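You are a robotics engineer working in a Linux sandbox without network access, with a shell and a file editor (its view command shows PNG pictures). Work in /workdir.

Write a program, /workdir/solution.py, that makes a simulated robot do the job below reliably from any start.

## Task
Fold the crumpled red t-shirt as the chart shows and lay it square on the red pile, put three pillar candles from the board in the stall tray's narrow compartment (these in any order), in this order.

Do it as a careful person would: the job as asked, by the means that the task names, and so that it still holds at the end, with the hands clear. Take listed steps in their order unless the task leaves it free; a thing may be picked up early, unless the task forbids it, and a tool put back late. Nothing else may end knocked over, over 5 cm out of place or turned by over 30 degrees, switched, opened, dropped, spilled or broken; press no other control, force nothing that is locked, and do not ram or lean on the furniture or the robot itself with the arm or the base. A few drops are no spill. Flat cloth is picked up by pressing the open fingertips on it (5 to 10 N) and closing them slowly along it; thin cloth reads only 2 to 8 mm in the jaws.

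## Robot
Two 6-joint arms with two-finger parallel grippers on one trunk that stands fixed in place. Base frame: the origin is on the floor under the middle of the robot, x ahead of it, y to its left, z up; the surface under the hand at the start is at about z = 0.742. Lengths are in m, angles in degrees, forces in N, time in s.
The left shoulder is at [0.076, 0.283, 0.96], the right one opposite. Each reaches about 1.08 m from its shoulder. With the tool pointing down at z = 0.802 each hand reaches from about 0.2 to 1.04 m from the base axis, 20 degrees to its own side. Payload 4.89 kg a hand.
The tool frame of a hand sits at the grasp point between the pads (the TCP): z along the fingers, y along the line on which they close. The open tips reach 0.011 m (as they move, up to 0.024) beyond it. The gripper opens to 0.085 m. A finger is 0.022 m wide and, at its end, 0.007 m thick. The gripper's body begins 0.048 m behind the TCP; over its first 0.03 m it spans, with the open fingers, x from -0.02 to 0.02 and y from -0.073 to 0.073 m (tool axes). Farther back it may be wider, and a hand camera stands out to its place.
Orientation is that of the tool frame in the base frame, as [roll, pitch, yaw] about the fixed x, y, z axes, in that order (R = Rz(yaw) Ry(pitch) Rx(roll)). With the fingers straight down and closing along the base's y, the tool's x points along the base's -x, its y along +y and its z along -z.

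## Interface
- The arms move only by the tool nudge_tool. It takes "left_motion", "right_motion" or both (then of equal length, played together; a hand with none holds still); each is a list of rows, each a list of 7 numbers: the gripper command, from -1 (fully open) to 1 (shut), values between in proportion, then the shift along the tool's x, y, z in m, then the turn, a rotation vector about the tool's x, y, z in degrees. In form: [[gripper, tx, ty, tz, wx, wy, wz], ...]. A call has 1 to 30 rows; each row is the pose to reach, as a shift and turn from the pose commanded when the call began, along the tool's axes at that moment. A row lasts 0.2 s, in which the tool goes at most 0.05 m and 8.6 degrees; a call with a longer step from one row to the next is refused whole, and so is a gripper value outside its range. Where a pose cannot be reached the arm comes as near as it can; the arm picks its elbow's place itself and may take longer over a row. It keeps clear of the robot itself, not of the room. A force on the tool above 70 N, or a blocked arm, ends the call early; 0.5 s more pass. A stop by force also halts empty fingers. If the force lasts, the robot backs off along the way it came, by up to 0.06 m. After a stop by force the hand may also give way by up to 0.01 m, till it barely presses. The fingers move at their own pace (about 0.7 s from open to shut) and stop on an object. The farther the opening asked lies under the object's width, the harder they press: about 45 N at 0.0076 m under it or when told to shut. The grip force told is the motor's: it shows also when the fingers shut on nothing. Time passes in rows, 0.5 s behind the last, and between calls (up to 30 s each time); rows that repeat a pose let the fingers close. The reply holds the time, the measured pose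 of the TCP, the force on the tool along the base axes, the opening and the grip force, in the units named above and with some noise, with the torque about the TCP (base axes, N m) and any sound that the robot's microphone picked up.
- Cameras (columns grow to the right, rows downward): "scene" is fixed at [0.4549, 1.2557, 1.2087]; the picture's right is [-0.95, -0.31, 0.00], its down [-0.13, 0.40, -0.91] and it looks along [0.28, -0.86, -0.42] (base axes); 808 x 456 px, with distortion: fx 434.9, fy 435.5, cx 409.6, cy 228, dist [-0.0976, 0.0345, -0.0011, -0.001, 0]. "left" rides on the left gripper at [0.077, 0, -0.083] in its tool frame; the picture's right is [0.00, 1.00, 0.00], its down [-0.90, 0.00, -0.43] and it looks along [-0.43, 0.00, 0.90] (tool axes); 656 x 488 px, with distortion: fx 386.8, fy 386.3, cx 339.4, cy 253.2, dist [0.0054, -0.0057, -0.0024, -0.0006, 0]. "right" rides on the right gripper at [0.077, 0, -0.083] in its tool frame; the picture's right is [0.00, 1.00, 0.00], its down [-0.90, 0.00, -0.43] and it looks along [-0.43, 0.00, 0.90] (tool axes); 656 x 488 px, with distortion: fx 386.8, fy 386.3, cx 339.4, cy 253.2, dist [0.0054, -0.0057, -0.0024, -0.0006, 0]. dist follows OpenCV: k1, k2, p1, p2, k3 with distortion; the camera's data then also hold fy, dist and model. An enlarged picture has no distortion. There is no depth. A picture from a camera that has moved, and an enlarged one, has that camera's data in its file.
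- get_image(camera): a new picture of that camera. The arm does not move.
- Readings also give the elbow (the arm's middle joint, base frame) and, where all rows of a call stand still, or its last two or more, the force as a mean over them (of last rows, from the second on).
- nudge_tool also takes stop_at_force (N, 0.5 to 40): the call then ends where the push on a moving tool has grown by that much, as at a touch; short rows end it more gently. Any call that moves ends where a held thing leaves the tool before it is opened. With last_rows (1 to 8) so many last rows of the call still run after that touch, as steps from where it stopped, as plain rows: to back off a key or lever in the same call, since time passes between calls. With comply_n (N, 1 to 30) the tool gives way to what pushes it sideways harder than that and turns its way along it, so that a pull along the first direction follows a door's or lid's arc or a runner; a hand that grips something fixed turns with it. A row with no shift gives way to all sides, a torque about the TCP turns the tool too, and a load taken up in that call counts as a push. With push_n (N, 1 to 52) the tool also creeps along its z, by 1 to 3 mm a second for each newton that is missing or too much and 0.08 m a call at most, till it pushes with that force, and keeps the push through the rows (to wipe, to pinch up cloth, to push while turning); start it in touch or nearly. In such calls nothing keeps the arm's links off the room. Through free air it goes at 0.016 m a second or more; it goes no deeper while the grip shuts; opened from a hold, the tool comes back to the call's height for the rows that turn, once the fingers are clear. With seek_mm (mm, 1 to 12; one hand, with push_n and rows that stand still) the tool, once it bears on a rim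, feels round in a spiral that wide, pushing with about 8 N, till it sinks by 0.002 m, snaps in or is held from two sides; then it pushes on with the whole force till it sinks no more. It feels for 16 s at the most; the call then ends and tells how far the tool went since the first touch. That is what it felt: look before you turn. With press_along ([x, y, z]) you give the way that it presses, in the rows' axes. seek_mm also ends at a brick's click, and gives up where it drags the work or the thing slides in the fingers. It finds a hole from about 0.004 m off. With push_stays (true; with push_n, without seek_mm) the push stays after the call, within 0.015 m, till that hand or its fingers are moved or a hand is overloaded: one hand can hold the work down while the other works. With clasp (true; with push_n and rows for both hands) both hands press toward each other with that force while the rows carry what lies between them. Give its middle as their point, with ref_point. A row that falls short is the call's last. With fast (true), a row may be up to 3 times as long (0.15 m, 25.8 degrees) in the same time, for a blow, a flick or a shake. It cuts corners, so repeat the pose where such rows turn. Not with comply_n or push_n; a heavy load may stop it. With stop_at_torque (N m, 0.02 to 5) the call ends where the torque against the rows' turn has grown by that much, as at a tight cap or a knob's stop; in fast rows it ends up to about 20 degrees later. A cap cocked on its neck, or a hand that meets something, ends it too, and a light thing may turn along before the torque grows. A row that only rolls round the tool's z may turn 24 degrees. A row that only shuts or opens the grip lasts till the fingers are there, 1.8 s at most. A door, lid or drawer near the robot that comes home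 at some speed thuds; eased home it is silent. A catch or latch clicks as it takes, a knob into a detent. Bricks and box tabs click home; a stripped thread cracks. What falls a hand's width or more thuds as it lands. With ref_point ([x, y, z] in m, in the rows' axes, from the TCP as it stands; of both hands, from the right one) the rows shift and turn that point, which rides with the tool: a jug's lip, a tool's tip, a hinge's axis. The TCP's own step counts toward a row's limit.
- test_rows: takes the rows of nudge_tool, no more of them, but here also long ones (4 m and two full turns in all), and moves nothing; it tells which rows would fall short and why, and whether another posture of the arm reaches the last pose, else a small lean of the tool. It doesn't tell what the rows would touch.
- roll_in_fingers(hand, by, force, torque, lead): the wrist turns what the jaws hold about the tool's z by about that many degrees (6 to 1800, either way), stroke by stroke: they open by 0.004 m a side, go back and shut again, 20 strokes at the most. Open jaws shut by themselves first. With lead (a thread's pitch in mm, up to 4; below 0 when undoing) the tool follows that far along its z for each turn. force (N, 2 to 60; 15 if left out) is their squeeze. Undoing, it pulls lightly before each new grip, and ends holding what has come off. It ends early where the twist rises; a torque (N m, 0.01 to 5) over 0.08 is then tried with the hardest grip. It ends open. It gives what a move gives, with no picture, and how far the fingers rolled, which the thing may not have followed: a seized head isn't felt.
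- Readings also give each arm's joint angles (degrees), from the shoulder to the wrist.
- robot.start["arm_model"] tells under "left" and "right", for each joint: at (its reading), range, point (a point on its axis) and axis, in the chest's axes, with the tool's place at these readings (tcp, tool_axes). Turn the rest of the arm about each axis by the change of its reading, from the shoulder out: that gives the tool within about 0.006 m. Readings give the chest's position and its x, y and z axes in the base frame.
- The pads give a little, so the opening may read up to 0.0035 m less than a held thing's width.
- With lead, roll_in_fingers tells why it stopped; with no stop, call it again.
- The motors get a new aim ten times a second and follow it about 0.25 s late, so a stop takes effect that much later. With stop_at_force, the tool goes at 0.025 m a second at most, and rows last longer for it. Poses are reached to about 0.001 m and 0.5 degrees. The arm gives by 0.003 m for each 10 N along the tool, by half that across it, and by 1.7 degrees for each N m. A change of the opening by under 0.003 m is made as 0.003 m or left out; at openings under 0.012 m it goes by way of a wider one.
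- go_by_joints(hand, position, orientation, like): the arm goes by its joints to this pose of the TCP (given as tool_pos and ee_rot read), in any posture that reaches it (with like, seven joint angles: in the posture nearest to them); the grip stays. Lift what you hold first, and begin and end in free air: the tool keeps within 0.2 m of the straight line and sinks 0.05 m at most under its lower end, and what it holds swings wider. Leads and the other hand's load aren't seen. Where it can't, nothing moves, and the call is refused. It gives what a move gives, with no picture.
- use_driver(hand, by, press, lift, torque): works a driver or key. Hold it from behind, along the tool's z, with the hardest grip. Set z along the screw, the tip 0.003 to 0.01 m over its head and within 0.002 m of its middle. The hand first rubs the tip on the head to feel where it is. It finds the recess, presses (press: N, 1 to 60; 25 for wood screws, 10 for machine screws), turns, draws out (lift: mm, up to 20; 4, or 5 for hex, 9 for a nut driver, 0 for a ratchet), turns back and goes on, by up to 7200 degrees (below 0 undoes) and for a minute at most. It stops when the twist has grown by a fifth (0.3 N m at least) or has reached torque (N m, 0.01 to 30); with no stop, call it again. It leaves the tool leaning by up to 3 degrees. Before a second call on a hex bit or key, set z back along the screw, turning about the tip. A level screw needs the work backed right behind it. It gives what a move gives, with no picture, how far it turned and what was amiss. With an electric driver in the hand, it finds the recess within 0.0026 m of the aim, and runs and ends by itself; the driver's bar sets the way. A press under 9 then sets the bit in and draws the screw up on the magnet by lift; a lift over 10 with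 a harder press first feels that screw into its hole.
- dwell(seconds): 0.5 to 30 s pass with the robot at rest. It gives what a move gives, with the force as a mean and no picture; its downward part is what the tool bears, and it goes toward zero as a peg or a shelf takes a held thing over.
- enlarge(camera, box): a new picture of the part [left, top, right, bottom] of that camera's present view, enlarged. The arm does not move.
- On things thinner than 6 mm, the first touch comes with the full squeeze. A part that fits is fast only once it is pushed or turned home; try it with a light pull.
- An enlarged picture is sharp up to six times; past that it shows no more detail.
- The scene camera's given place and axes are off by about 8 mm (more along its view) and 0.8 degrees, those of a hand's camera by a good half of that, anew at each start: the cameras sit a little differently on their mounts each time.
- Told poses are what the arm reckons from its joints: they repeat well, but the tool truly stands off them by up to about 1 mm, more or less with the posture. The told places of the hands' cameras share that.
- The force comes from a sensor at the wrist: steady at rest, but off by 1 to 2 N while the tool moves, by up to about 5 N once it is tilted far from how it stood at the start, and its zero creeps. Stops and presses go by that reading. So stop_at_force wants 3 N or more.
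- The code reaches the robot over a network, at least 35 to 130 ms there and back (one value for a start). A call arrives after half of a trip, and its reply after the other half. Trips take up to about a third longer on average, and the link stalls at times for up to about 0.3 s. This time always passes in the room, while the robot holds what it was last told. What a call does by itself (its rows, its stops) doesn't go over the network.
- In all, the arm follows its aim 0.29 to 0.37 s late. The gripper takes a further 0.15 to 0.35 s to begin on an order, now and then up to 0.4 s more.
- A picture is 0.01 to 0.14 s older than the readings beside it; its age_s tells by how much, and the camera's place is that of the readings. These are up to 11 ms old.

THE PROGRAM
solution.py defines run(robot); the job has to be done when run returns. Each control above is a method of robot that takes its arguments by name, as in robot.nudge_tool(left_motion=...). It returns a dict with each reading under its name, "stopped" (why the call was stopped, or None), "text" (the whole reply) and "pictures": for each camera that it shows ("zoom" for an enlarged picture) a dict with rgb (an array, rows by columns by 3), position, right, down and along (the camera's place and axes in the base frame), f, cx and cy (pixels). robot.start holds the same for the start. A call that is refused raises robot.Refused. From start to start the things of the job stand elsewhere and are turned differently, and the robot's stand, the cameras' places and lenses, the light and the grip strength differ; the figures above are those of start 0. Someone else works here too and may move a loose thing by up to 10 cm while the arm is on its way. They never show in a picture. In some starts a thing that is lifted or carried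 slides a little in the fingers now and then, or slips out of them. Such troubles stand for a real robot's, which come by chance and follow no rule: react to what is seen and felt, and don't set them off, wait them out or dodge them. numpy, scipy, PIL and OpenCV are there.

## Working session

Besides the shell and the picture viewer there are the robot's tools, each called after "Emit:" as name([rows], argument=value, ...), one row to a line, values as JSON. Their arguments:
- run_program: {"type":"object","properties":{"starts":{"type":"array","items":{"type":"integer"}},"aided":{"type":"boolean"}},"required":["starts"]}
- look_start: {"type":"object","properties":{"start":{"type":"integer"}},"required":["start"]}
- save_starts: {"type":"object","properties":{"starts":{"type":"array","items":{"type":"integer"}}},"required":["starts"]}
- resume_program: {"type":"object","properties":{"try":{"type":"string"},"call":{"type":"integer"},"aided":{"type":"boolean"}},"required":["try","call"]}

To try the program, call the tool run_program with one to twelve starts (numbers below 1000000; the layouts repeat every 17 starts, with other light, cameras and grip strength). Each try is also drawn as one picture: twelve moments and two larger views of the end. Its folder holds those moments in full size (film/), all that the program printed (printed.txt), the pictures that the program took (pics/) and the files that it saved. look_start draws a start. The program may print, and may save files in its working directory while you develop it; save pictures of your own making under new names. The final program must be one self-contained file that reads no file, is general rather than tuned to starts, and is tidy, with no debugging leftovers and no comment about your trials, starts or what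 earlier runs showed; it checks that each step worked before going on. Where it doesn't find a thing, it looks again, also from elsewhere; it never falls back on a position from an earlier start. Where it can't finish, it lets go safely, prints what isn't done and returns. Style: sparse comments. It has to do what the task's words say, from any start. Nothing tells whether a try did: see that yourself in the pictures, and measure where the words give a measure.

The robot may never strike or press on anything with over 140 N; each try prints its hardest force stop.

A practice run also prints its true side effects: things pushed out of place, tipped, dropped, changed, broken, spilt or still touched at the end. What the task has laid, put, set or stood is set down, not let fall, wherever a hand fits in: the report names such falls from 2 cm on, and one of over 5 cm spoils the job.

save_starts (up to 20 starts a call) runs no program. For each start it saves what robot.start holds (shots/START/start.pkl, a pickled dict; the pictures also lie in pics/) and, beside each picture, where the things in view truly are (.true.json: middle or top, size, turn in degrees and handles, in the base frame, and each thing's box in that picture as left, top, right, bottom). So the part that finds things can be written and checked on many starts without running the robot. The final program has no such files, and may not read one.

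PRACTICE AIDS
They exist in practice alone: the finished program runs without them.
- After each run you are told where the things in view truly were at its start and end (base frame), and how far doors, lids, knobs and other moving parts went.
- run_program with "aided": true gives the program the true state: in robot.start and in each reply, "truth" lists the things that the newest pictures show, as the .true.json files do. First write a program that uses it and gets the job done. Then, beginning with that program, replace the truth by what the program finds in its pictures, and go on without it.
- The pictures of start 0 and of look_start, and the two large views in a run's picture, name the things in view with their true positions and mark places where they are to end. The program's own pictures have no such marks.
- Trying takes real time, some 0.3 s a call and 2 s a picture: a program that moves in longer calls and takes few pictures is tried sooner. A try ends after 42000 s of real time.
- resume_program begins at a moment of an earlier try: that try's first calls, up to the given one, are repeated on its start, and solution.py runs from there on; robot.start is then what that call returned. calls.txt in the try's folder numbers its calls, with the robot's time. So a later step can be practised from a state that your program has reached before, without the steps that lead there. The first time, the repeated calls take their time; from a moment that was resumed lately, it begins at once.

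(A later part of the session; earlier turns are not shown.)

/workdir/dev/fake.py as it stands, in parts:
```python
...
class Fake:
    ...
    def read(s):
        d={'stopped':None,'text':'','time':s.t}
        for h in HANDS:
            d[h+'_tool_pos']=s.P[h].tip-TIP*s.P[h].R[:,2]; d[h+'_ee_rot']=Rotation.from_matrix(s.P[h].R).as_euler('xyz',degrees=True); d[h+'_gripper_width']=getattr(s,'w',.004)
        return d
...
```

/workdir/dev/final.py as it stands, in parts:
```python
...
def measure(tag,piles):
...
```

View /tmp/a.png

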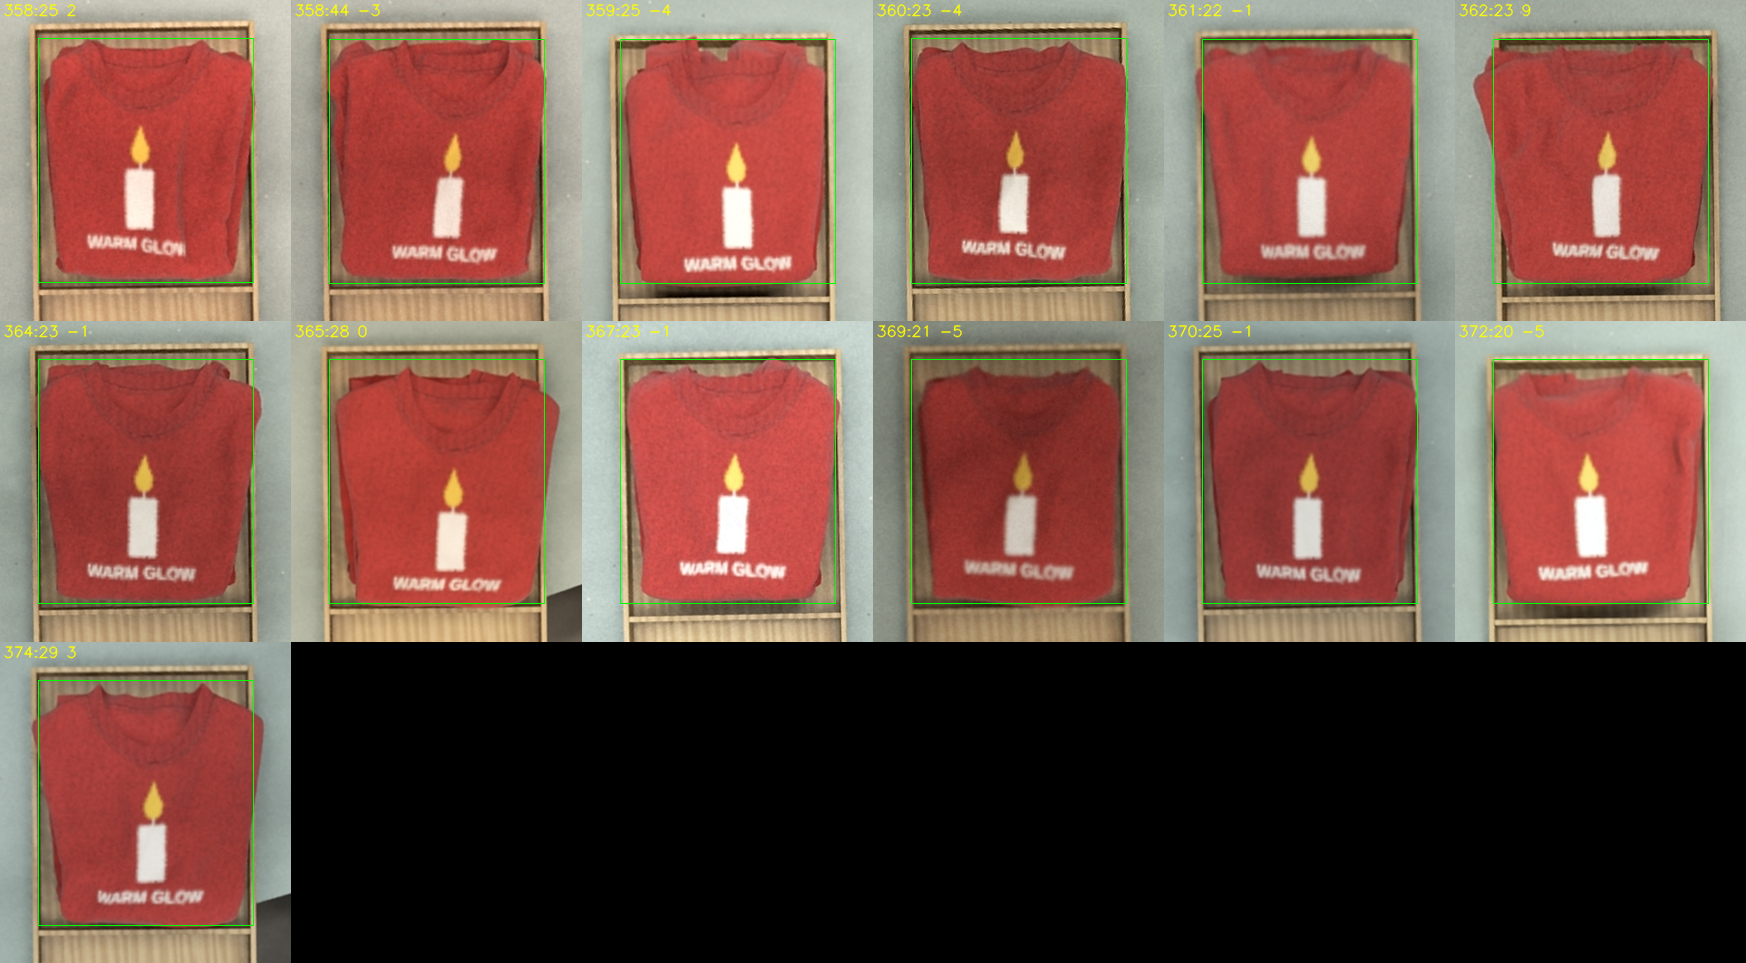

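View /workdir/runs/082_start362/film.png

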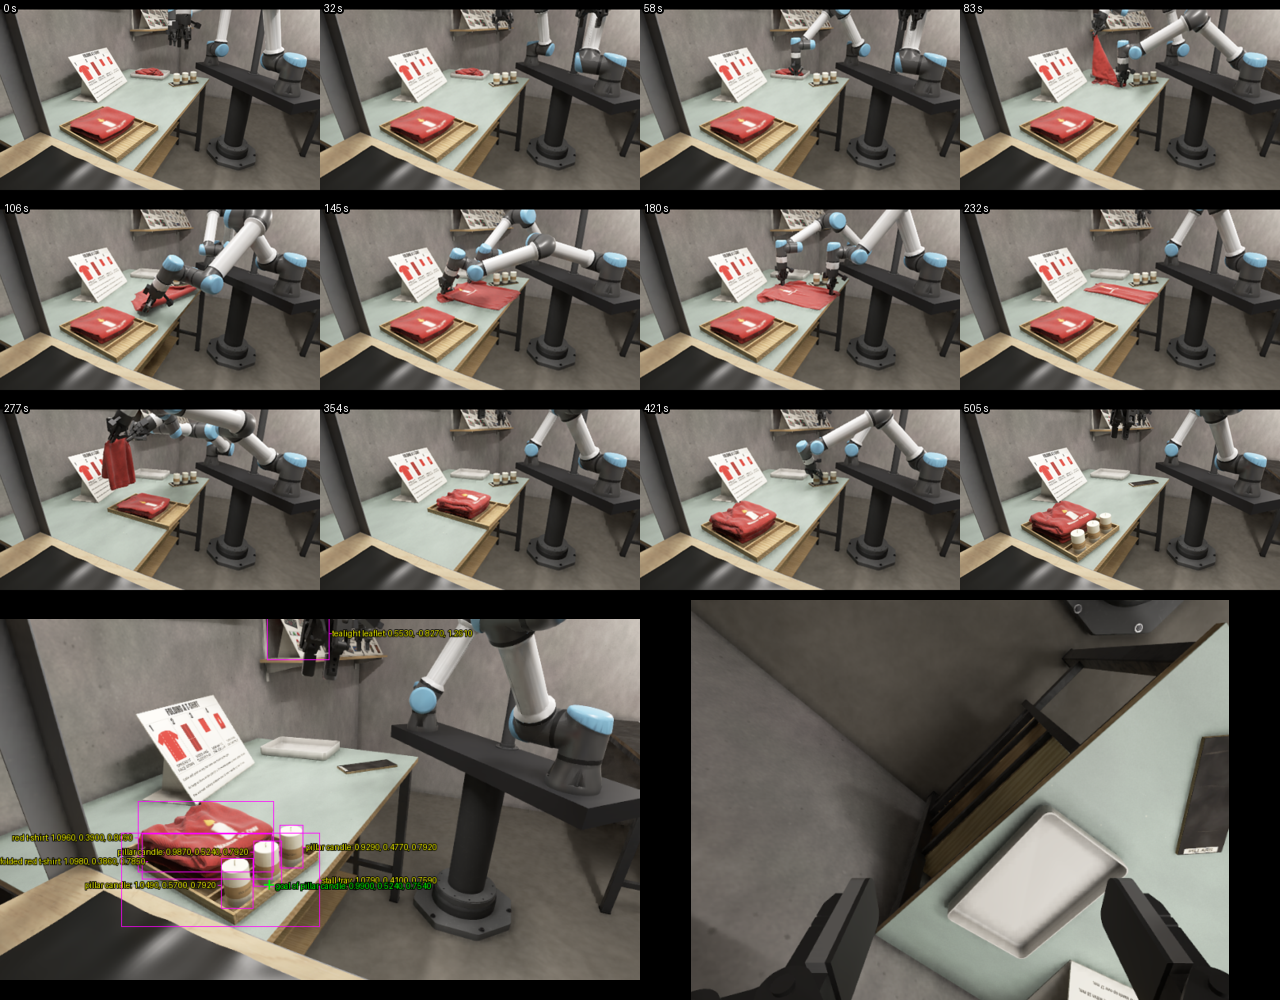

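Emit:
run_program(starts=[363,366,368,371,373,375,376,377,378,379,382,391])

```text
start 363: the program ran to its end; ended at 455 s after 173 calls; force stops 0; side effects: none; picture: runs/083_start363/film.png
truly, at the start (base frame, m): red t-shirt middle [0.716, -0.286, 0.769], its own corners (two of the hem, then the upper outer ends) [[0.656, -0.34, 0.747], [0.664, -0.167, 0.747], [0.77, -0.242, 0.747], [0.717, -0.31, 0.747]], the middle of its top edge [0.773, -0.24, 0.748], 19% lying open; pillar candle middle [0.432, -0.126, 0.788], turned -116.0 degrees; stall tray's narrow compartment top [0.789, 0.538, 0.748], turned -130.0 degrees; pillar candle middle [0.368, -0.094, 0.788], turned -116.0 degrees; pillar candle middle [0.497, -0.158, 0.788], turned -116.0 degrees; plastic tray middle [0.693, -0.287, 0.76], turned -119.0 degrees; board middle [0.423, -0.122, 0.746], turned -116.0 degrees; folded red t-shirt middle [0.922, 0.424, 0.779], turned -130.0 degrees; stall tray middle [0.898, 0.444, 0.753], turned -130.0 degrees
truly, at the end (base frame, m): red t-shirt middle [0.912, 0.425, 0.803], its own corners (two of the hem, then the upper outer ends) [[1.041, 0.382, 0.792], [0.973, 0.308, 0.8], [0.93, 0.378, 0.801], [0.948, 0.372, 0.807]], the middle of its top edge [0.989, 0.346, 0.806], 27% lying open; pillar candle middle [0.836, 0.594, 0.785], turned -94.0 degrees; pillar candle middle [0.787, 0.539, 0.785], turned -71.0 degrees; pillar candle middle [0.738, 0.484, 0.785], turned -71.0 degrees; folded red t-shirt middle [0.915, 0.421, 0.779], turned -131.0 degrees; stall tray middle [0.894, 0.442, 0.753], turned -132.0 degrees; folded red t-shirt middle [0.917, 0.413, 0.758], turned -132.0 degrees
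The shirt lies folded on the pile and three candles stand in the narrow compartment.

start 366: the program ran to its end; ended at 421 s after 146 calls; force stops 0; side effects: none; picture: runs/083_start366/film.png
truly, at the start (base frame, m): red t-shirt middle [0.926, -0.652, 0.771], its own corners (two of the hem, then the upper outer ends) [[0.885, -0.722, 0.749], [0.841, -0.555, 0.75], [0.965, -0.594, 0.749], [0.935, -0.675, 0.749]], the middle of its top edge [0.967, -0.592, 0.75], 19% lying open; pillar candle middle [0.564, -0.476, 0.791], turned -170.0 degrees; stall tray's narrow compartment top [0.705, 0.175, 0.75], turned -100.0 degrees; pillar candle middle [0.552, -0.405, 0.791], turned -170.0 degrees; pillar candle middle [0.576, -0.547, 0.791], turned -170.0 degrees; board middle [0.562, -0.466, 0.749], turned -170.0 degrees
truly, at the end (base frame, m): red t-shirt middle [0.875, 0.136, 0.804], its own corners (two of the hem, then the upper outer ends) [[1.006, 0.178, 0.796], [0.971, 0.044, 0.797], [0.954, 0.109, 0.804], [0.915, 0.133, 0.803]], the middle of its top edge [0.977, 0.12, 0.799], 28% lying open; pillar candle middle [0.715, 0.248, 0.788], turned -80.0 degrees; pillar candle middle [0.705, 0.176, 0.788], turned -170.0 degrees; pillar candle middle [0.691, 0.104, 0.788], turned -102.0 degrees; folded red t-shirt middle [0.877, 0.143, 0.781], turned -100.0 degrees; stall tray middle [0.846, 0.149, 0.755], turned -100.0 degrees; folded red t-shirt middle [0.888, 0.146, 0.76], turned -101.0 degrees
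The shirt lies folded on the pile and three candles stand in the narrow compartment.

start 368: the program ran to its end; ended at 445 s after 167 calls; force stops 0; side effects: none; picture: runs/083_start368/film.png
truly, at the start (base frame, m): red t-shirt middle [0.82, -0.363, 0.768], its own corners (two of the hem, then the upper outer ends) [[0.768, -0.425, 0.747], [0.753, -0.252, 0.747], [0.868, -0.312, 0.746], [0.825, -0.387, 0.746]], the middle of its top edge [0.87, -0.31, 0.747], 19% lying open; pillar candle middle [0.521, -0.157, 0.788], turned 6.0 degrees; stall tray's narrow compartment top [0.656, 0.408, 0.747], turned -99.0 degrees; pillar candle middle [0.529, -0.228, 0.788], turned 6.0 degrees; pillar candle middle [0.536, -0.3, 0.788], turned 6.0 degrees; board middle [0.53, -0.238, 0.746], turned 6.0 degrees; plastic tray middle [0.797, -0.367, 0.759], turned -111.0 degrees
truly, at the end (base frame, m): red t-shirt middle [0.826, 0.377, 0.801], its own corners (two of the hem, then the upper outer ends) [[0.951, 0.406, 0.795], [0.932, 0.284, 0.79], [0.879, 0.406, 0.802], [0.879, 0.336, 0.794]], the middle of its top edge [0.931, 0.359, 0.809], 27% lying open; pillar candle middle [0.669, 0.481, 0.785], turned 96.0 degrees; stall tray's narrow compartment top [0.654, 0.408, 0.747], turned -100.0 degrees; pillar candle middle [0.652, 0.409, 0.785], turned -16.0 degrees; pillar candle middle [0.64, 0.336, 0.785], turned 77.0 degrees; folded red t-shirt middle [0.827, 0.378, 0.778], turned -99.0 degrees; stall tray middle [0.796, 0.383, 0.752], turned -100.0 degrees; folded red t-shirt middle [0.837, 0.38, 0.757], turned -101.0 degrees
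The shirt lies folded on the pile and three candles stand in the narrow compartment.

start 371: the program ran to its end; ended at 1099 s after 362 calls; force stops 0; side effects: none; picture: runs/083_start371/film.png
truly, at the start (base frame, m): red t-shirt middle [0.975, -0.415, 0.776], its own corners (two of the hem, then the upper outer ends) [[0.953, -0.493, 0.754], [0.868, -0.343, 0.754], [0.997, -0.349, 0.754], [0.989, -0.435, 0.754]], the middle of its top edge [0.999, -0.346, 0.755], 19% lying open; pillar candle middle [0.671, -0.314, 0.795], turned 173.0 degrees; stall tray's narrow compartment top [0.644, 0.449, 0.755], turned -110.0 degrees; pillar candle middle [0.663, -0.385, 0.795], turned 173.0 degrees; pillar candle middle [0.679, -0.242, 0.795], turned 173.0 degrees; board middle [0.672, -0.304, 0.753], turned 173.0 degrees
truly, at the end (base frame, m): red t-shirt middle [0.803, 0.384, 0.808], its own corners (two of the hem, then the upper outer ends) [[0.94, 0.408, 0.8], [0.903, 0.302, 0.808], [0.851, 0.372, 0.801], [0.854, 0.364, 0.805]], the middle of its top edge [0.901, 0.348, 0.803], 28% lying open; pillar candle middle [0.671, 0.516, 0.792], turned 173.0 degrees; pillar candle middle [0.643, 0.447, 0.792], turned -51.0 degrees; pillar candle middle [0.614, 0.378, 0.792], turned 173.0 degrees; folded red t-shirt middle [0.803, 0.382, 0.786], turned -111.0 degrees; stall tray middle [0.776, 0.394, 0.76], turned -112.0 degrees; folded red t-shirt middle [0.81, 0.377, 0.765], turned -113.0 degrees
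The shirt lies folded on the pile and three candles stand in the narrow compartment.

start 373: the program ran to its end; ended at 424 s after 163 calls; force stops 0; side effects: none; picture: runs/083_start373/film.png
truly, at the start (base frame, m): red t-shirt middle [0.725, -0.427, 0.775], its own corners (two of the hem, then the upper outer ends) [[0.657, -0.471, 0.754], [0.693, -0.302, 0.754], [0.786, -0.393, 0.753], [0.722, -0.452, 0.753]], the middle of its top edge [0.788, -0.392, 0.754], 19% lying open; pillar candle middle [0.428, -0.3, 0.795], turned -38.0 degrees; stall tray's narrow compartment top [0.811, 0.455, 0.754], turned -115.0 degrees; pillar candle middle [0.472, -0.243, 0.795], turned -38.0 degrees; pillar candle middle [0.516, -0.186, 0.795], turned -38.0 degrees; plastic tray middle [0.702, -0.425, 0.766], turned -129.0 degrees; board middle [0.466, -0.251, 0.753], turned -38.0 degrees
truly, at the end (base frame, m): red t-shirt middle [0.959, 0.375, 0.807], its own corners (two of the hem, then the upper outer ends) [[1.082, 0.355, 0.806], [1.049, 0.278, 0.801], [1.004, 0.368, 0.808], [0.999, 0.328, 0.811]], the middle of its top edge [1.044, 0.324, 0.803], 27% lying open; pillar candle middle [0.842, 0.521, 0.792], turned 97.0 degrees; pillar candle middle [0.806, 0.453, 0.792], turned -16.0 degrees; pillar candle middle [0.775, 0.387, 0.792], turned 29.0 degrees; folded red t-shirt middle [0.965, 0.377, 0.785], turned -115.0 degrees; stall tray middle [0.938, 0.391, 0.759], turned -116.0 degrees; folded red t-shirt middle [0.977, 0.378, 0.765], turned -117.0 degrees
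The shirt lies folded on the pile and three candles stand in the narrow compartment.

start 375: the program ran to its end; ended at 881 s after 299 calls; force stops 0; side effects: none; picture: runs/083_start375/film.png
truly, at the start (base frame, m): red t-shirt middle [0.905, -0.288, 0.767], its own corners (two of the hem, then the upper outer ends) [[0.886, -0.367, 0.745], [0.795, -0.22, 0.745], [0.925, -0.222, 0.745], [0.92, -0.308, 0.745]], the middle of its top edge [0.926, -0.219, 0.746], 19% lying open; pillar candle middle [0.529, -0.227, 0.786], turned 27.0 degrees; pillar candle middle [0.562, -0.291, 0.786], turned 27.0 degrees; pillar candle middle [0.595, -0.355, 0.786], turned 27.0 degrees; board middle [0.566, -0.299, 0.744], turned 27.0 degrees; folded red t-shirt middle [0.65, 0.41, 0.777], turned -85.0 degrees
truly, at the end (base frame, m): red t-shirt middle [0.639, 0.395, 0.801], its own corners (two of the hem, then the upper outer ends) [[0.762, 0.431, 0.798], [0.772, 0.368, 0.788], [0.691, 0.414, 0.793], [0.674, 0.332, 0.806]], the middle of its top edge [0.742, 0.388, 0.811], 24% lying open; pillar candle middle [0.47, 0.469, 0.783], turned 95.0 degrees; stall tray's narrow compartment top [0.475, 0.395, 0.746], turned -86.0 degrees; pillar candle middle [0.475, 0.396, 0.783], turned 5.0 degrees; pillar candle middle [0.481, 0.321, 0.783], turned 117.0 degrees; folded red t-shirt middle [0.643, 0.39, 0.777], turned -90.0 degrees; stall tray middle [0.619, 0.405, 0.751], turned -86.0 degrees; folded red t-shirt middle [0.659, 0.411, 0.756], turned -87.0 degrees
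The shirt lies folded on the pile and three candles stand in the narrow compartment.

start 376: the program ran to its end; ended at 1318 s after 435 calls; force stops 0; side effects: none; picture: runs/083_start376/film.png
truly, at the start (base frame, m): red t-shirt middle [1.002, -0.556, 0.766], its own corners (two of the hem, then the upper outer ends) [[0.974, -0.632, 0.744], [0.901, -0.475, 0.744], [1.03, -0.492, 0.744], [1.014, -0.577, 0.744]], the middle of its top edge [1.031, -0.49, 0.745], 19% lying open; pillar candle middle [0.642, -0.544, 0.785], turned 157.0 degrees; stall tray's narrow compartment top [0.738, 0.235, 0.745], turned -102.0 degrees; pillar candle middle [0.699, -0.412, 0.785], turned 157.0 degrees; pillar candle middle [0.67, -0.478, 0.785], turned 157.0 degrees; board middle [0.674, -0.469, 0.743], turned 157.0 degrees
truly, at the end (base frame, m): red t-shirt middle [0.903, 0.195, 0.801], its own corners (two of the hem, then the upper outer ends) [[1.027, 0.216, 0.793], [1.0, 0.117, 0.788], [0.944, 0.197, 0.792], [0.95, 0.166, 0.81]], the middle of its top edge [1.01, 0.171, 0.806], 26% lying open; pillar candle middle [0.755, 0.307, 0.782], turned -91.0 degrees; stall tray's narrow compartment top [0.738, 0.235, 0.745], turned -104.0 degrees; pillar candle middle [0.738, 0.234, 0.782], turned 157.0 degrees; pillar candle middle [0.72, 0.163, 0.782], turned -135.0 degrees; folded red t-shirt middle [0.908, 0.193, 0.776], turned -103.0 degrees; stall tray middle [0.878, 0.2, 0.75], turned -104.0 degrees; folded red t-shirt middle [0.914, 0.193, 0.755], turned -104.0 degrees
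The shirt lies folded on the pile and three candles stand in the narrow compartment.

start 377: the program ran to its end; ended at 451 s after 168 calls; force stops 0; side effects: none; picture: runs/083_start377/film.png
truly, at the start (base frame, m): red t-shirt middle [0.814, -0.25, 0.768], its own corners (two of the hem, then the upper outer ends) [[0.799, -0.33, 0.747], [0.701, -0.188, 0.747], [0.83, -0.183, 0.746], [0.83, -0.269, 0.746]], the middle of its top edge [0.832, -0.18, 0.747], 19% lying open; pillar candle middle [0.458, -0.192, 0.788], turned 88.0 degrees; stall tray's narrow compartment top [0.419, 0.458, 0.747], turned -89.0 degrees; pillar candle middle [0.53, -0.194, 0.788], turned 88.0 degrees; pillar candle middle [0.386, -0.19, 0.788], turned 88.0 degrees; board middle [0.468, -0.192, 0.746], turned 88.0 degrees; plastic tray middle [0.796, -0.266, 0.759], turned -82.0 degrees; folding chart middle [0.972, 0.158, 0.874], turned -77.0 degrees; folded red t-shirt middle [0.594, 0.46, 0.778], turned -89.0 degrees
truly, at the end (base frame, m): red t-shirt middle [0.587, 0.455, 0.801], its own corners (two of the hem, then the upper outer ends) [[0.711, 0.511, 0.797], [0.715, 0.373, 0.79], [0.621, 0.464, 0.794], [0.636, 0.411, 0.801]], the middle of its top edge [0.694, 0.444, 0.806], 27% lying open; pillar candle middle [0.42, 0.532, 0.785], turned 88.0 degrees; pillar candle middle [0.419, 0.458, 0.785], turned 178.0 degrees; pillar candle middle [0.417, 0.385, 0.785], turned 179.0 degrees; folded red t-shirt middle [0.594, 0.456, 0.778], turned -90.0 degrees; stall tray middle [0.562, 0.456, 0.752], turned -90.0 degrees; folded red t-shirt middle [0.6, 0.458, 0.758], turned -91.0 degrees
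The shirt lies folded on the pile and three candles stand in the narrow compartment.

start 378: the program ran to its end; ended at 500 s after 182 calls; force stops 0; side effects: none; picture: runs/083_start378/film.png
truly, at the start (base frame, m): red t-shirt middle [0.774, -0.27, 0.759], its own corners (two of the hem, then the upper outer ends) [[0.757, -0.349, 0.737], [0.664, -0.204, 0.737], [0.793, -0.203, 0.737], [0.789, -0.289, 0.737]], the middle of its top edge [0.794, -0.201, 0.738], 19% lying open; pillar candle middle [0.454, -0.189, 0.778], turned 118.0 degrees; stall tray's narrow compartment top [0.548, 0.491, 0.738], turned -109.0 degrees; pillar candle middle [0.518, -0.155, 0.778], turned 118.0 degrees; pillar candle middle [0.391, -0.223, 0.778], turned 118.0 degrees; board middle [0.463, -0.184, 0.736], turned 118.0 degrees; folded red t-shirt middle [0.713, 0.434, 0.769], turned -108.0 degrees; plastic tray middle [0.756, -0.285, 0.75], turned -84.0 degrees; folded red t-shirt middle [0.718, 0.427, 0.748], turned -110.0 degrees; stall tray middle [0.684, 0.444, 0.743], turned -109.0 degrees
truly, at the end (base frame, m): red t-shirt middle [0.707, 0.428, 0.792], its own corners (two of the hem, then the upper outer ends) [[0.834, 0.417, 0.787], [0.811, 0.351, 0.784], [0.779, 0.423, 0.802], [0.749, 0.397, 0.786]], the middle of its top edge [0.808, 0.393, 0.794], 26% lying open; pillar candle middle [0.571, 0.56, 0.775], turned 96.0 degrees; pillar candle middle [0.547, 0.489, 0.775], turned 167.0 degrees; pillar candle middle [0.521, 0.42, 0.775], turned -169.0 degrees; folded red t-shirt middle [0.711, 0.43, 0.769], turned -109.0 degrees; stall tray middle [0.682, 0.441, 0.743], turned -110.0 degrees; folded red t-shirt middle [0.716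, 0.423, 0.748], turned -110.0 degrees
The shirt lies folded on the pile and three candles stand in the narrow compartment.

start 379: the program ran to its end; ended at 709 s after 241 calls; force stops 0; side effects: none; picture: runs/083_start379/film.png
truly, at the start (base frame, m): red t-shirt middle [0.652, -0.445, 0.758], its own corners (two of the hem, then the upper outer ends) [[0.585, -0.49, 0.737], [0.617, -0.321, 0.737], [0.712, -0.409, 0.737], [0.65, -0.469, 0.736]], the middle of its top edge [0.714, -0.408, 0.737], 19% lying open; pillar candle middle [0.432, -0.149, 0.778], turned 95.0 degrees; stall tray's narrow compartment top [0.925, 0.451, 0.737], turned -141.0 degrees; pillar candle middle [0.504, -0.143, 0.778], turned 95.0 degrees; pillar candle middle [0.361, -0.155, 0.778], turned 95.0 degrees; plastic tray middle [0.629, -0.443, 0.749], turned -127.0 degrees; board middle [0.442, -0.148, 0.736], turned 95.0 degrees
truly, at the end (base frame, m): red t-shirt middle [1.033, 0.318, 0.792], its own corners (two of the hem, then the upper outer ends) [[1.147, 0.259, 0.782], [1.067, 0.191, 0.783], [1.054, 0.273, 0.784], [1.046, 0.253, 0.799]], the middle of its top edge [1.096, 0.234, 0.79], 27% lying open; pillar candle middle [0.979, 0.497, 0.775], turned 95.0 degrees; stall tray's narrow compartment top [0.924, 0.452, 0.737], turned -142.0 degrees; pillar candle middle [0.921, 0.451, 0.775], turned 140.0 degrees; pillar candle middle [0.864, 0.407, 0.775], turned 140.0 degrees; tealight leaflet middle [0.485, -0.899, 1.244], turned -133.0 degrees; folded red t-shirt middle [1.031, 0.314, 0.769], turned -142.0 degrees; stall tray middle [1.012, 0.339, 0.742], turned -142.0 degrees; folded red t-shirt middle [1.031, 0.305, 0.748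], turned -143.0 degrees
The shirt lies folded on the pile and three candles stand in the narrow compartment.

start 382: the program ran to its end; ended at 2407 s after 693 calls; force stops 0; side effects: none; picture: runs/083_start382/film.png
truly, at the start (base frame, m): red t-shirt middle [0.823, 0.08, 0.776], its own corners (two of the hem, then the upper outer ends) [[0.794, 0.004, 0.754], [0.724, 0.162, 0.755], [0.852, 0.143, 0.754], [0.835, 0.058, 0.754]], the middle of its top edge [0.854, 0.145, 0.755], 19% lying open; pillar candle middle [0.576, 0.126, 0.796], turned -56.0 degrees; stall tray's narrow compartment top [0.473, 0.814, 0.755], turned -98.0 degrees; pillar candle middle [0.456, 0.046, 0.796], turned -56.0 degrees; pillar candle middle [0.516, 0.086, 0.796], turned -56.0 degrees; board middle [0.508, 0.08, 0.754], turned -56.0 degrees
truly, at the end (base frame, m): red t-shirt middle [0.474, 0.507, 0.751], its own corners (two of the hem, then the upper outer ends) [[0.647, 0.409, 0.751], [0.595, 0.329, 0.751], [0.567, 0.598, 0.752], [0.492, 0.645, 0.75]], the middle of its top edge [0.384, 0.584, 0.667], 46% lying open; pillar candle middle [0.576, 0.126, 0.796], turned -56.0 degrees; stall tray's narrow compartment top [0.473, 0.814, 0.755], turned -98.0 degrees; pillar candle middle [0.456, 0.046, 0.796], turned -56.0 degrees; pillar candle middle [0.516, 0.086, 0.796], turned -56.0 degrees
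Not done: folding the shirt onto the pile, putting the tray back, putting the candles in the tray (the shirt took too long).

start 391: the program ran to its end; ended at 656 s after 207 calls; force stops 0; side effects: none; picture: runs/083_start391/film.png
truly, at the start (base frame, m): red t-shirt middle [0.846, -0.015, 0.765], its own corners (two of the hem, then the upper outer ends) [[0.81, -0.088, 0.744], [0.754, 0.076, 0.744], [0.88, 0.046, 0.743], [0.856, -0.037, 0.743]], the middle of its top edge [0.882, 0.048, 0.744], 19% lying open; pillar candle middle [0.541, 0.056, 0.785], turned -43.0 degrees; stall tray's narrow compartment top [0.689, 0.737, 0.744], turned -102.0 degrees; pillar candle middle [0.59, 0.109, 0.785], turned -43.0 degrees; pillar candle middle [0.639, 0.161, 0.785], turned -43.0 degrees; board middle [0.583, 0.101, 0.743], turned -43.0 degrees; plastic tray middle [0.825, -0.025, 0.756], turned -98.0 degrees; folded red t-shirt middle [0.861, 0.702, 0.775], turned -101.0 degrees; stall tray middle [0.83, 0.708, 0.749], turned -102.0 degrees
truly, at the end (base frame, m): red t-shirt middle [0.847, 0.696, 0.797], its own corners (two of the hem, then the upper outer ends) [[0.973, 0.717, 0.792], [0.948, 0.623, 0.794], [0.913, 0.669, 0.796], [0.906, 0.674, 0.805]], the middle of its top edge [0.947, 0.662, 0.799], 28% lying open; pillar candle middle [0.695, 0.809, 0.782], turned 92.0 degrees; stall tray's narrow compartment top [0.686, 0.738, 0.744], turned -102.0 degrees; pillar candle middle [0.681, 0.74, 0.782], turned 2.0 degrees; pillar candle middle [0.668, 0.667, 0.782], turned 25.0 degrees; folded red t-shirt middle [0.857, 0.702, 0.775], turned -101.0 degrees; stall tray middle [0.827, 0.709, 0.749], turned -102.0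 degrees; folded red t-shirt middle [0.866, 0.703, 0.755], turned -103.0 degrees
The shirt lies folded on the pile and three candles stand in the narrow compartment.
```

```bash
cd /workdir && md5sum solution.py solution_082.py && python3 -c "
exec(open('/workdir/dev/final.py').read())
measure('083',{363:(.915,.421,.779,-131,.912,.425,.803),366:(.877,.143,.781,-100,.875,.136,.804),368:(.827,.378,.778,-99,.826,.377,.801),371:(.803,.382,.786,-111,.803,.384,.808),373:(.965,.377,.785,-115,.959,.375,.807),375:(.643,.39,.777,-90,.639,.395,.801),376:(.908,.193,.776,-103,.903,.195,.801),377:(.594,.456,.778,-90,.587,.455,.801),378:(.711,.43,.769,-109,.707,.428,.792),379:(1.031,.314,.769,-142,1.033,.318,.792),391:(.857,.702,.775,-101,.847,.696,.797)})
"
```

```text
7c9391ed1ea72dc1f0c30242bdda99fa  solution.py
7c9391ed1ea72dc1f0c30242bdda99fa  solution_082.py
363 body [233 203] overall [243 215] turn 1.0 past pile edges far/near/left/right [-5  4  5 -3] out of body 10 true middle off [-5  1] over pile 14
366 body [231 205] overall [240 223] turn -0.5 past pile edges far/near/left/right [-6  3 -1  9] out of body 10 true middle off [-1 -7] over pile 13
368 body [233 203] overall [242 225] turn -1.3 past pile edges far/near/left/right [-2  1  3  8] out of body 12 true middle off [-1 -1] over pile 13
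371 body [232 212] overall [244 224] turn -1.5 past pile edges far/near/left/right [-1  1  4  7] out of body 10 true middle off [-1  2] over pile 12
373 body [237 204] overall [243 216] turn -0.3 past pile edges far/near/left/right [-7  6 -9 10] out of body 10 true middle off [-5 -4] over pile 12
375 body [234 205] overall [247 216] turn 2.1 past pile edges far/near/left/right [ 4  0 10 -9] out of body 11 true middle off [-4  5] over pile 14
376 body [234 207] overall [246 215] turn -1.1 past pile edges far/near/left/right [-1  3  1  0] out of body 11 true middle off [-5  1] over pile 15
377 body [232 198] overall [243 213] turn 0.1 past pile edges far/near/left/right [-4  3 -1 -1] out of body 8 true middle off [-7 -1] over pile 13
378 body [235 201] overall [242 213] turn -1.3 past pile edges far/near/left/right [-1  1 -8  7] out of body 7 true middle off [-3 -3] over pile 13
379 body [229 212] overall [241 224] turn 1.7 past pile edges far/near/left/right [-6  3  9  2] out of body 9 true middle off [-2  4] over pile 13
391 body [230 212] overall [244 227] turn -3.1 past pile edges far/near/left/right [-8 12 -6 17] out of body 11 true middle off [-9 -8] over pile 12
```

View /tmp/a.png

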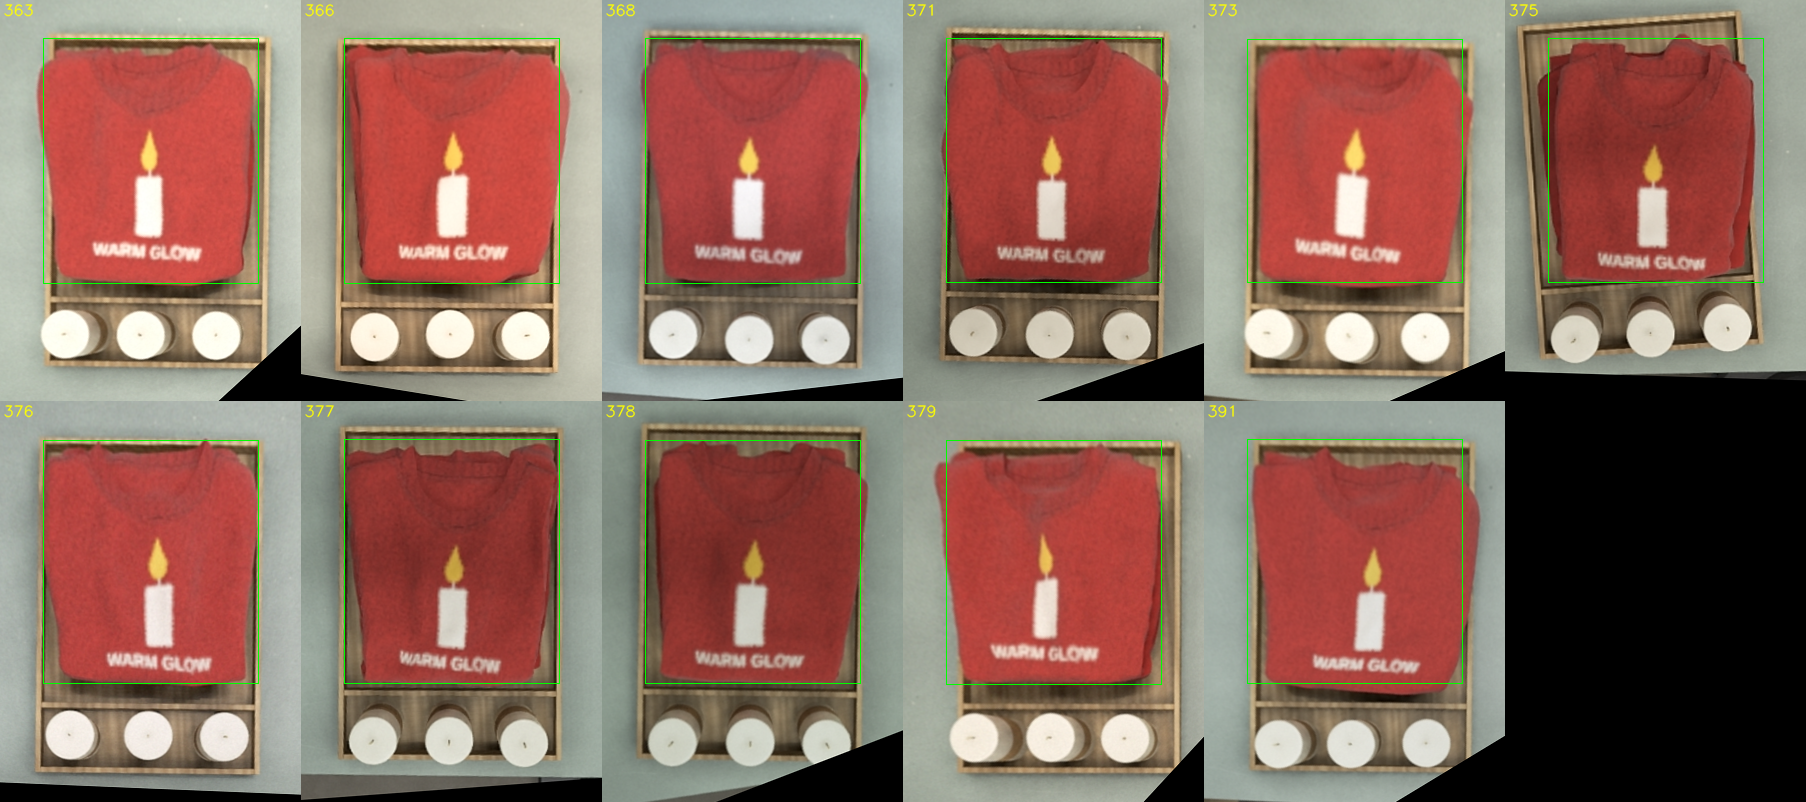

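```bash
cd /workdir && ls; ls -d */083* 083* 2>/dev/null; cat dev/pics.py; for d in $(ls -d */083_* 2>/dev/null); do echo "== $d"; cat $d/printed.txt; ls $d | tr '\n' ' '; echo; done
```

```text
__pycache__
dev
pics
runs
shots
solution.py
solution_076.py
solution_078.py
solution_082.py
src
src_bak_061
src_bak_065
src_bak_067
src_bak_070
src_bak_073
src_bak_075
src_bak_076
src_bak_078
src_bak_082
start0
runs/083_start363
runs/083_start366
runs/083_start368
runs/083_start371
runs/083_start373
runs/083_start375
runs/083_start376
runs/083_start377
runs/083_start378
runs/083_start379
runs/083_start382
runs/083_start391
import sys,glob,cv2,numpy as np
run,cols,w=sys.argv[1],int(sys.argv[2]),int(sys.argv[3]); a=int(sys.argv[4]) if len(sys.argv)>4 else 9; b=int(sys.argv[5]) if len(sys.argv)>5 else None
fs=[f for f in sorted(glob.glob(f'/workdir/runs/{run}/pics/*.png')) if 'scene' not in f and '/000' not in f][a:b]
ims=[]
for f in fs:
    im=cv2.resize(cv2.imread(f),(w,w*488//656),interpolation=cv2.INTER_AREA); cv2.putText(im,f.split('/')[-1][:5],(2,12),0,.42,(0,255,255),1); ims.append(im)
while len(ims)%cols: ims.append(0*ims[0])
cv2.imwrite('/tmp/a.png',np.vstack([np.hstack(ims[i:i+cols]) for i in range(0,len(ims),cols)]))
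== runs/083_start363
The shirt lies folded on the pile and three candles stand in the narrow compartment.
calls.txt film film.png pics printed.txt solution.py 
== runs/083_start366
The shirt lies folded on the pile and three candles stand in the narrow compartment.
calls.txt film film.png pics printed.txt solution.py 
== runs/083_start368
The shirt lies folded on the pile and three candles stand in the narrow compartment.
calls.txt film film.png pics printed.txt solution.py 
== runs/083_start371
The shirt lies folded on the pile and three candles stand in the narrow compartment.
calls.txt film film.png pics printed.txt solution.py 
== runs/083_start373
The shirt lies folded on the pile and three candles stand in the narrow compartment.
calls.txt film film.png pics printed.txt solution.py 
== runs/083_start375
The shirt lies folded on the pile and three candles stand in the narrow compartment.
calls.txt film film.png pics printed.txt solution.py 
== runs/083_start376
The shirt lies folded on the pile and three candles stand in the narrow compartment.
calls.txt film film.png pics printed.txt solution.py 
== runs/083_start377
The shirt lies folded on the pile and three candles stand in the narrow compartment.
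calls.txt film film.png pics printed.txt solution.py 
== runs/083_start378
The shirt lies folded on the pile and three candles stand in the narrow compartment.
calls.txt film film.png pics printed.txt solution.py 
== runs/083_start379
The shirt lies folded on the pile and three candles stand in the narrow compartment.
calls.txt film film.png pics printed.txt solution.py 
== runs/083_start382
Not done: folding the shirt onto the pile, putting the tray back, putting the candles in the tray (the shirt took too long).
calls.txt film film.png pics printed.txt solution.py 
== runs/083_start391
The shirt lies folded on the pile and three candles stand in the narrow compartment.
calls.txt film film.png pics printed.txt solution.py 
```

```bash
cd /workdir && python3 dev/pics.py 083_start382 10 190 9 && cp /tmp/a.png /tmp/b382.png && python3 -c "
import cv2; print(cv2.imread('/tmp/b382.png').shape)"; head -5 runs/083_start382/calls.txt | cut -c1-250; wc -l runs/083_start382/calls.txt; grep -il -E "slip|left the tool|leaves|thud" runs/08[23]_*/calls.txt
```

```text
(1692, 1900, 3)
1 2.0 s nudge_tool
2 2.1 s get_image
3 2.2 s get_image
4 4.0 s nudge_tool
5 4.2 s get_image
693 runs/083_start382/calls.txt
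```

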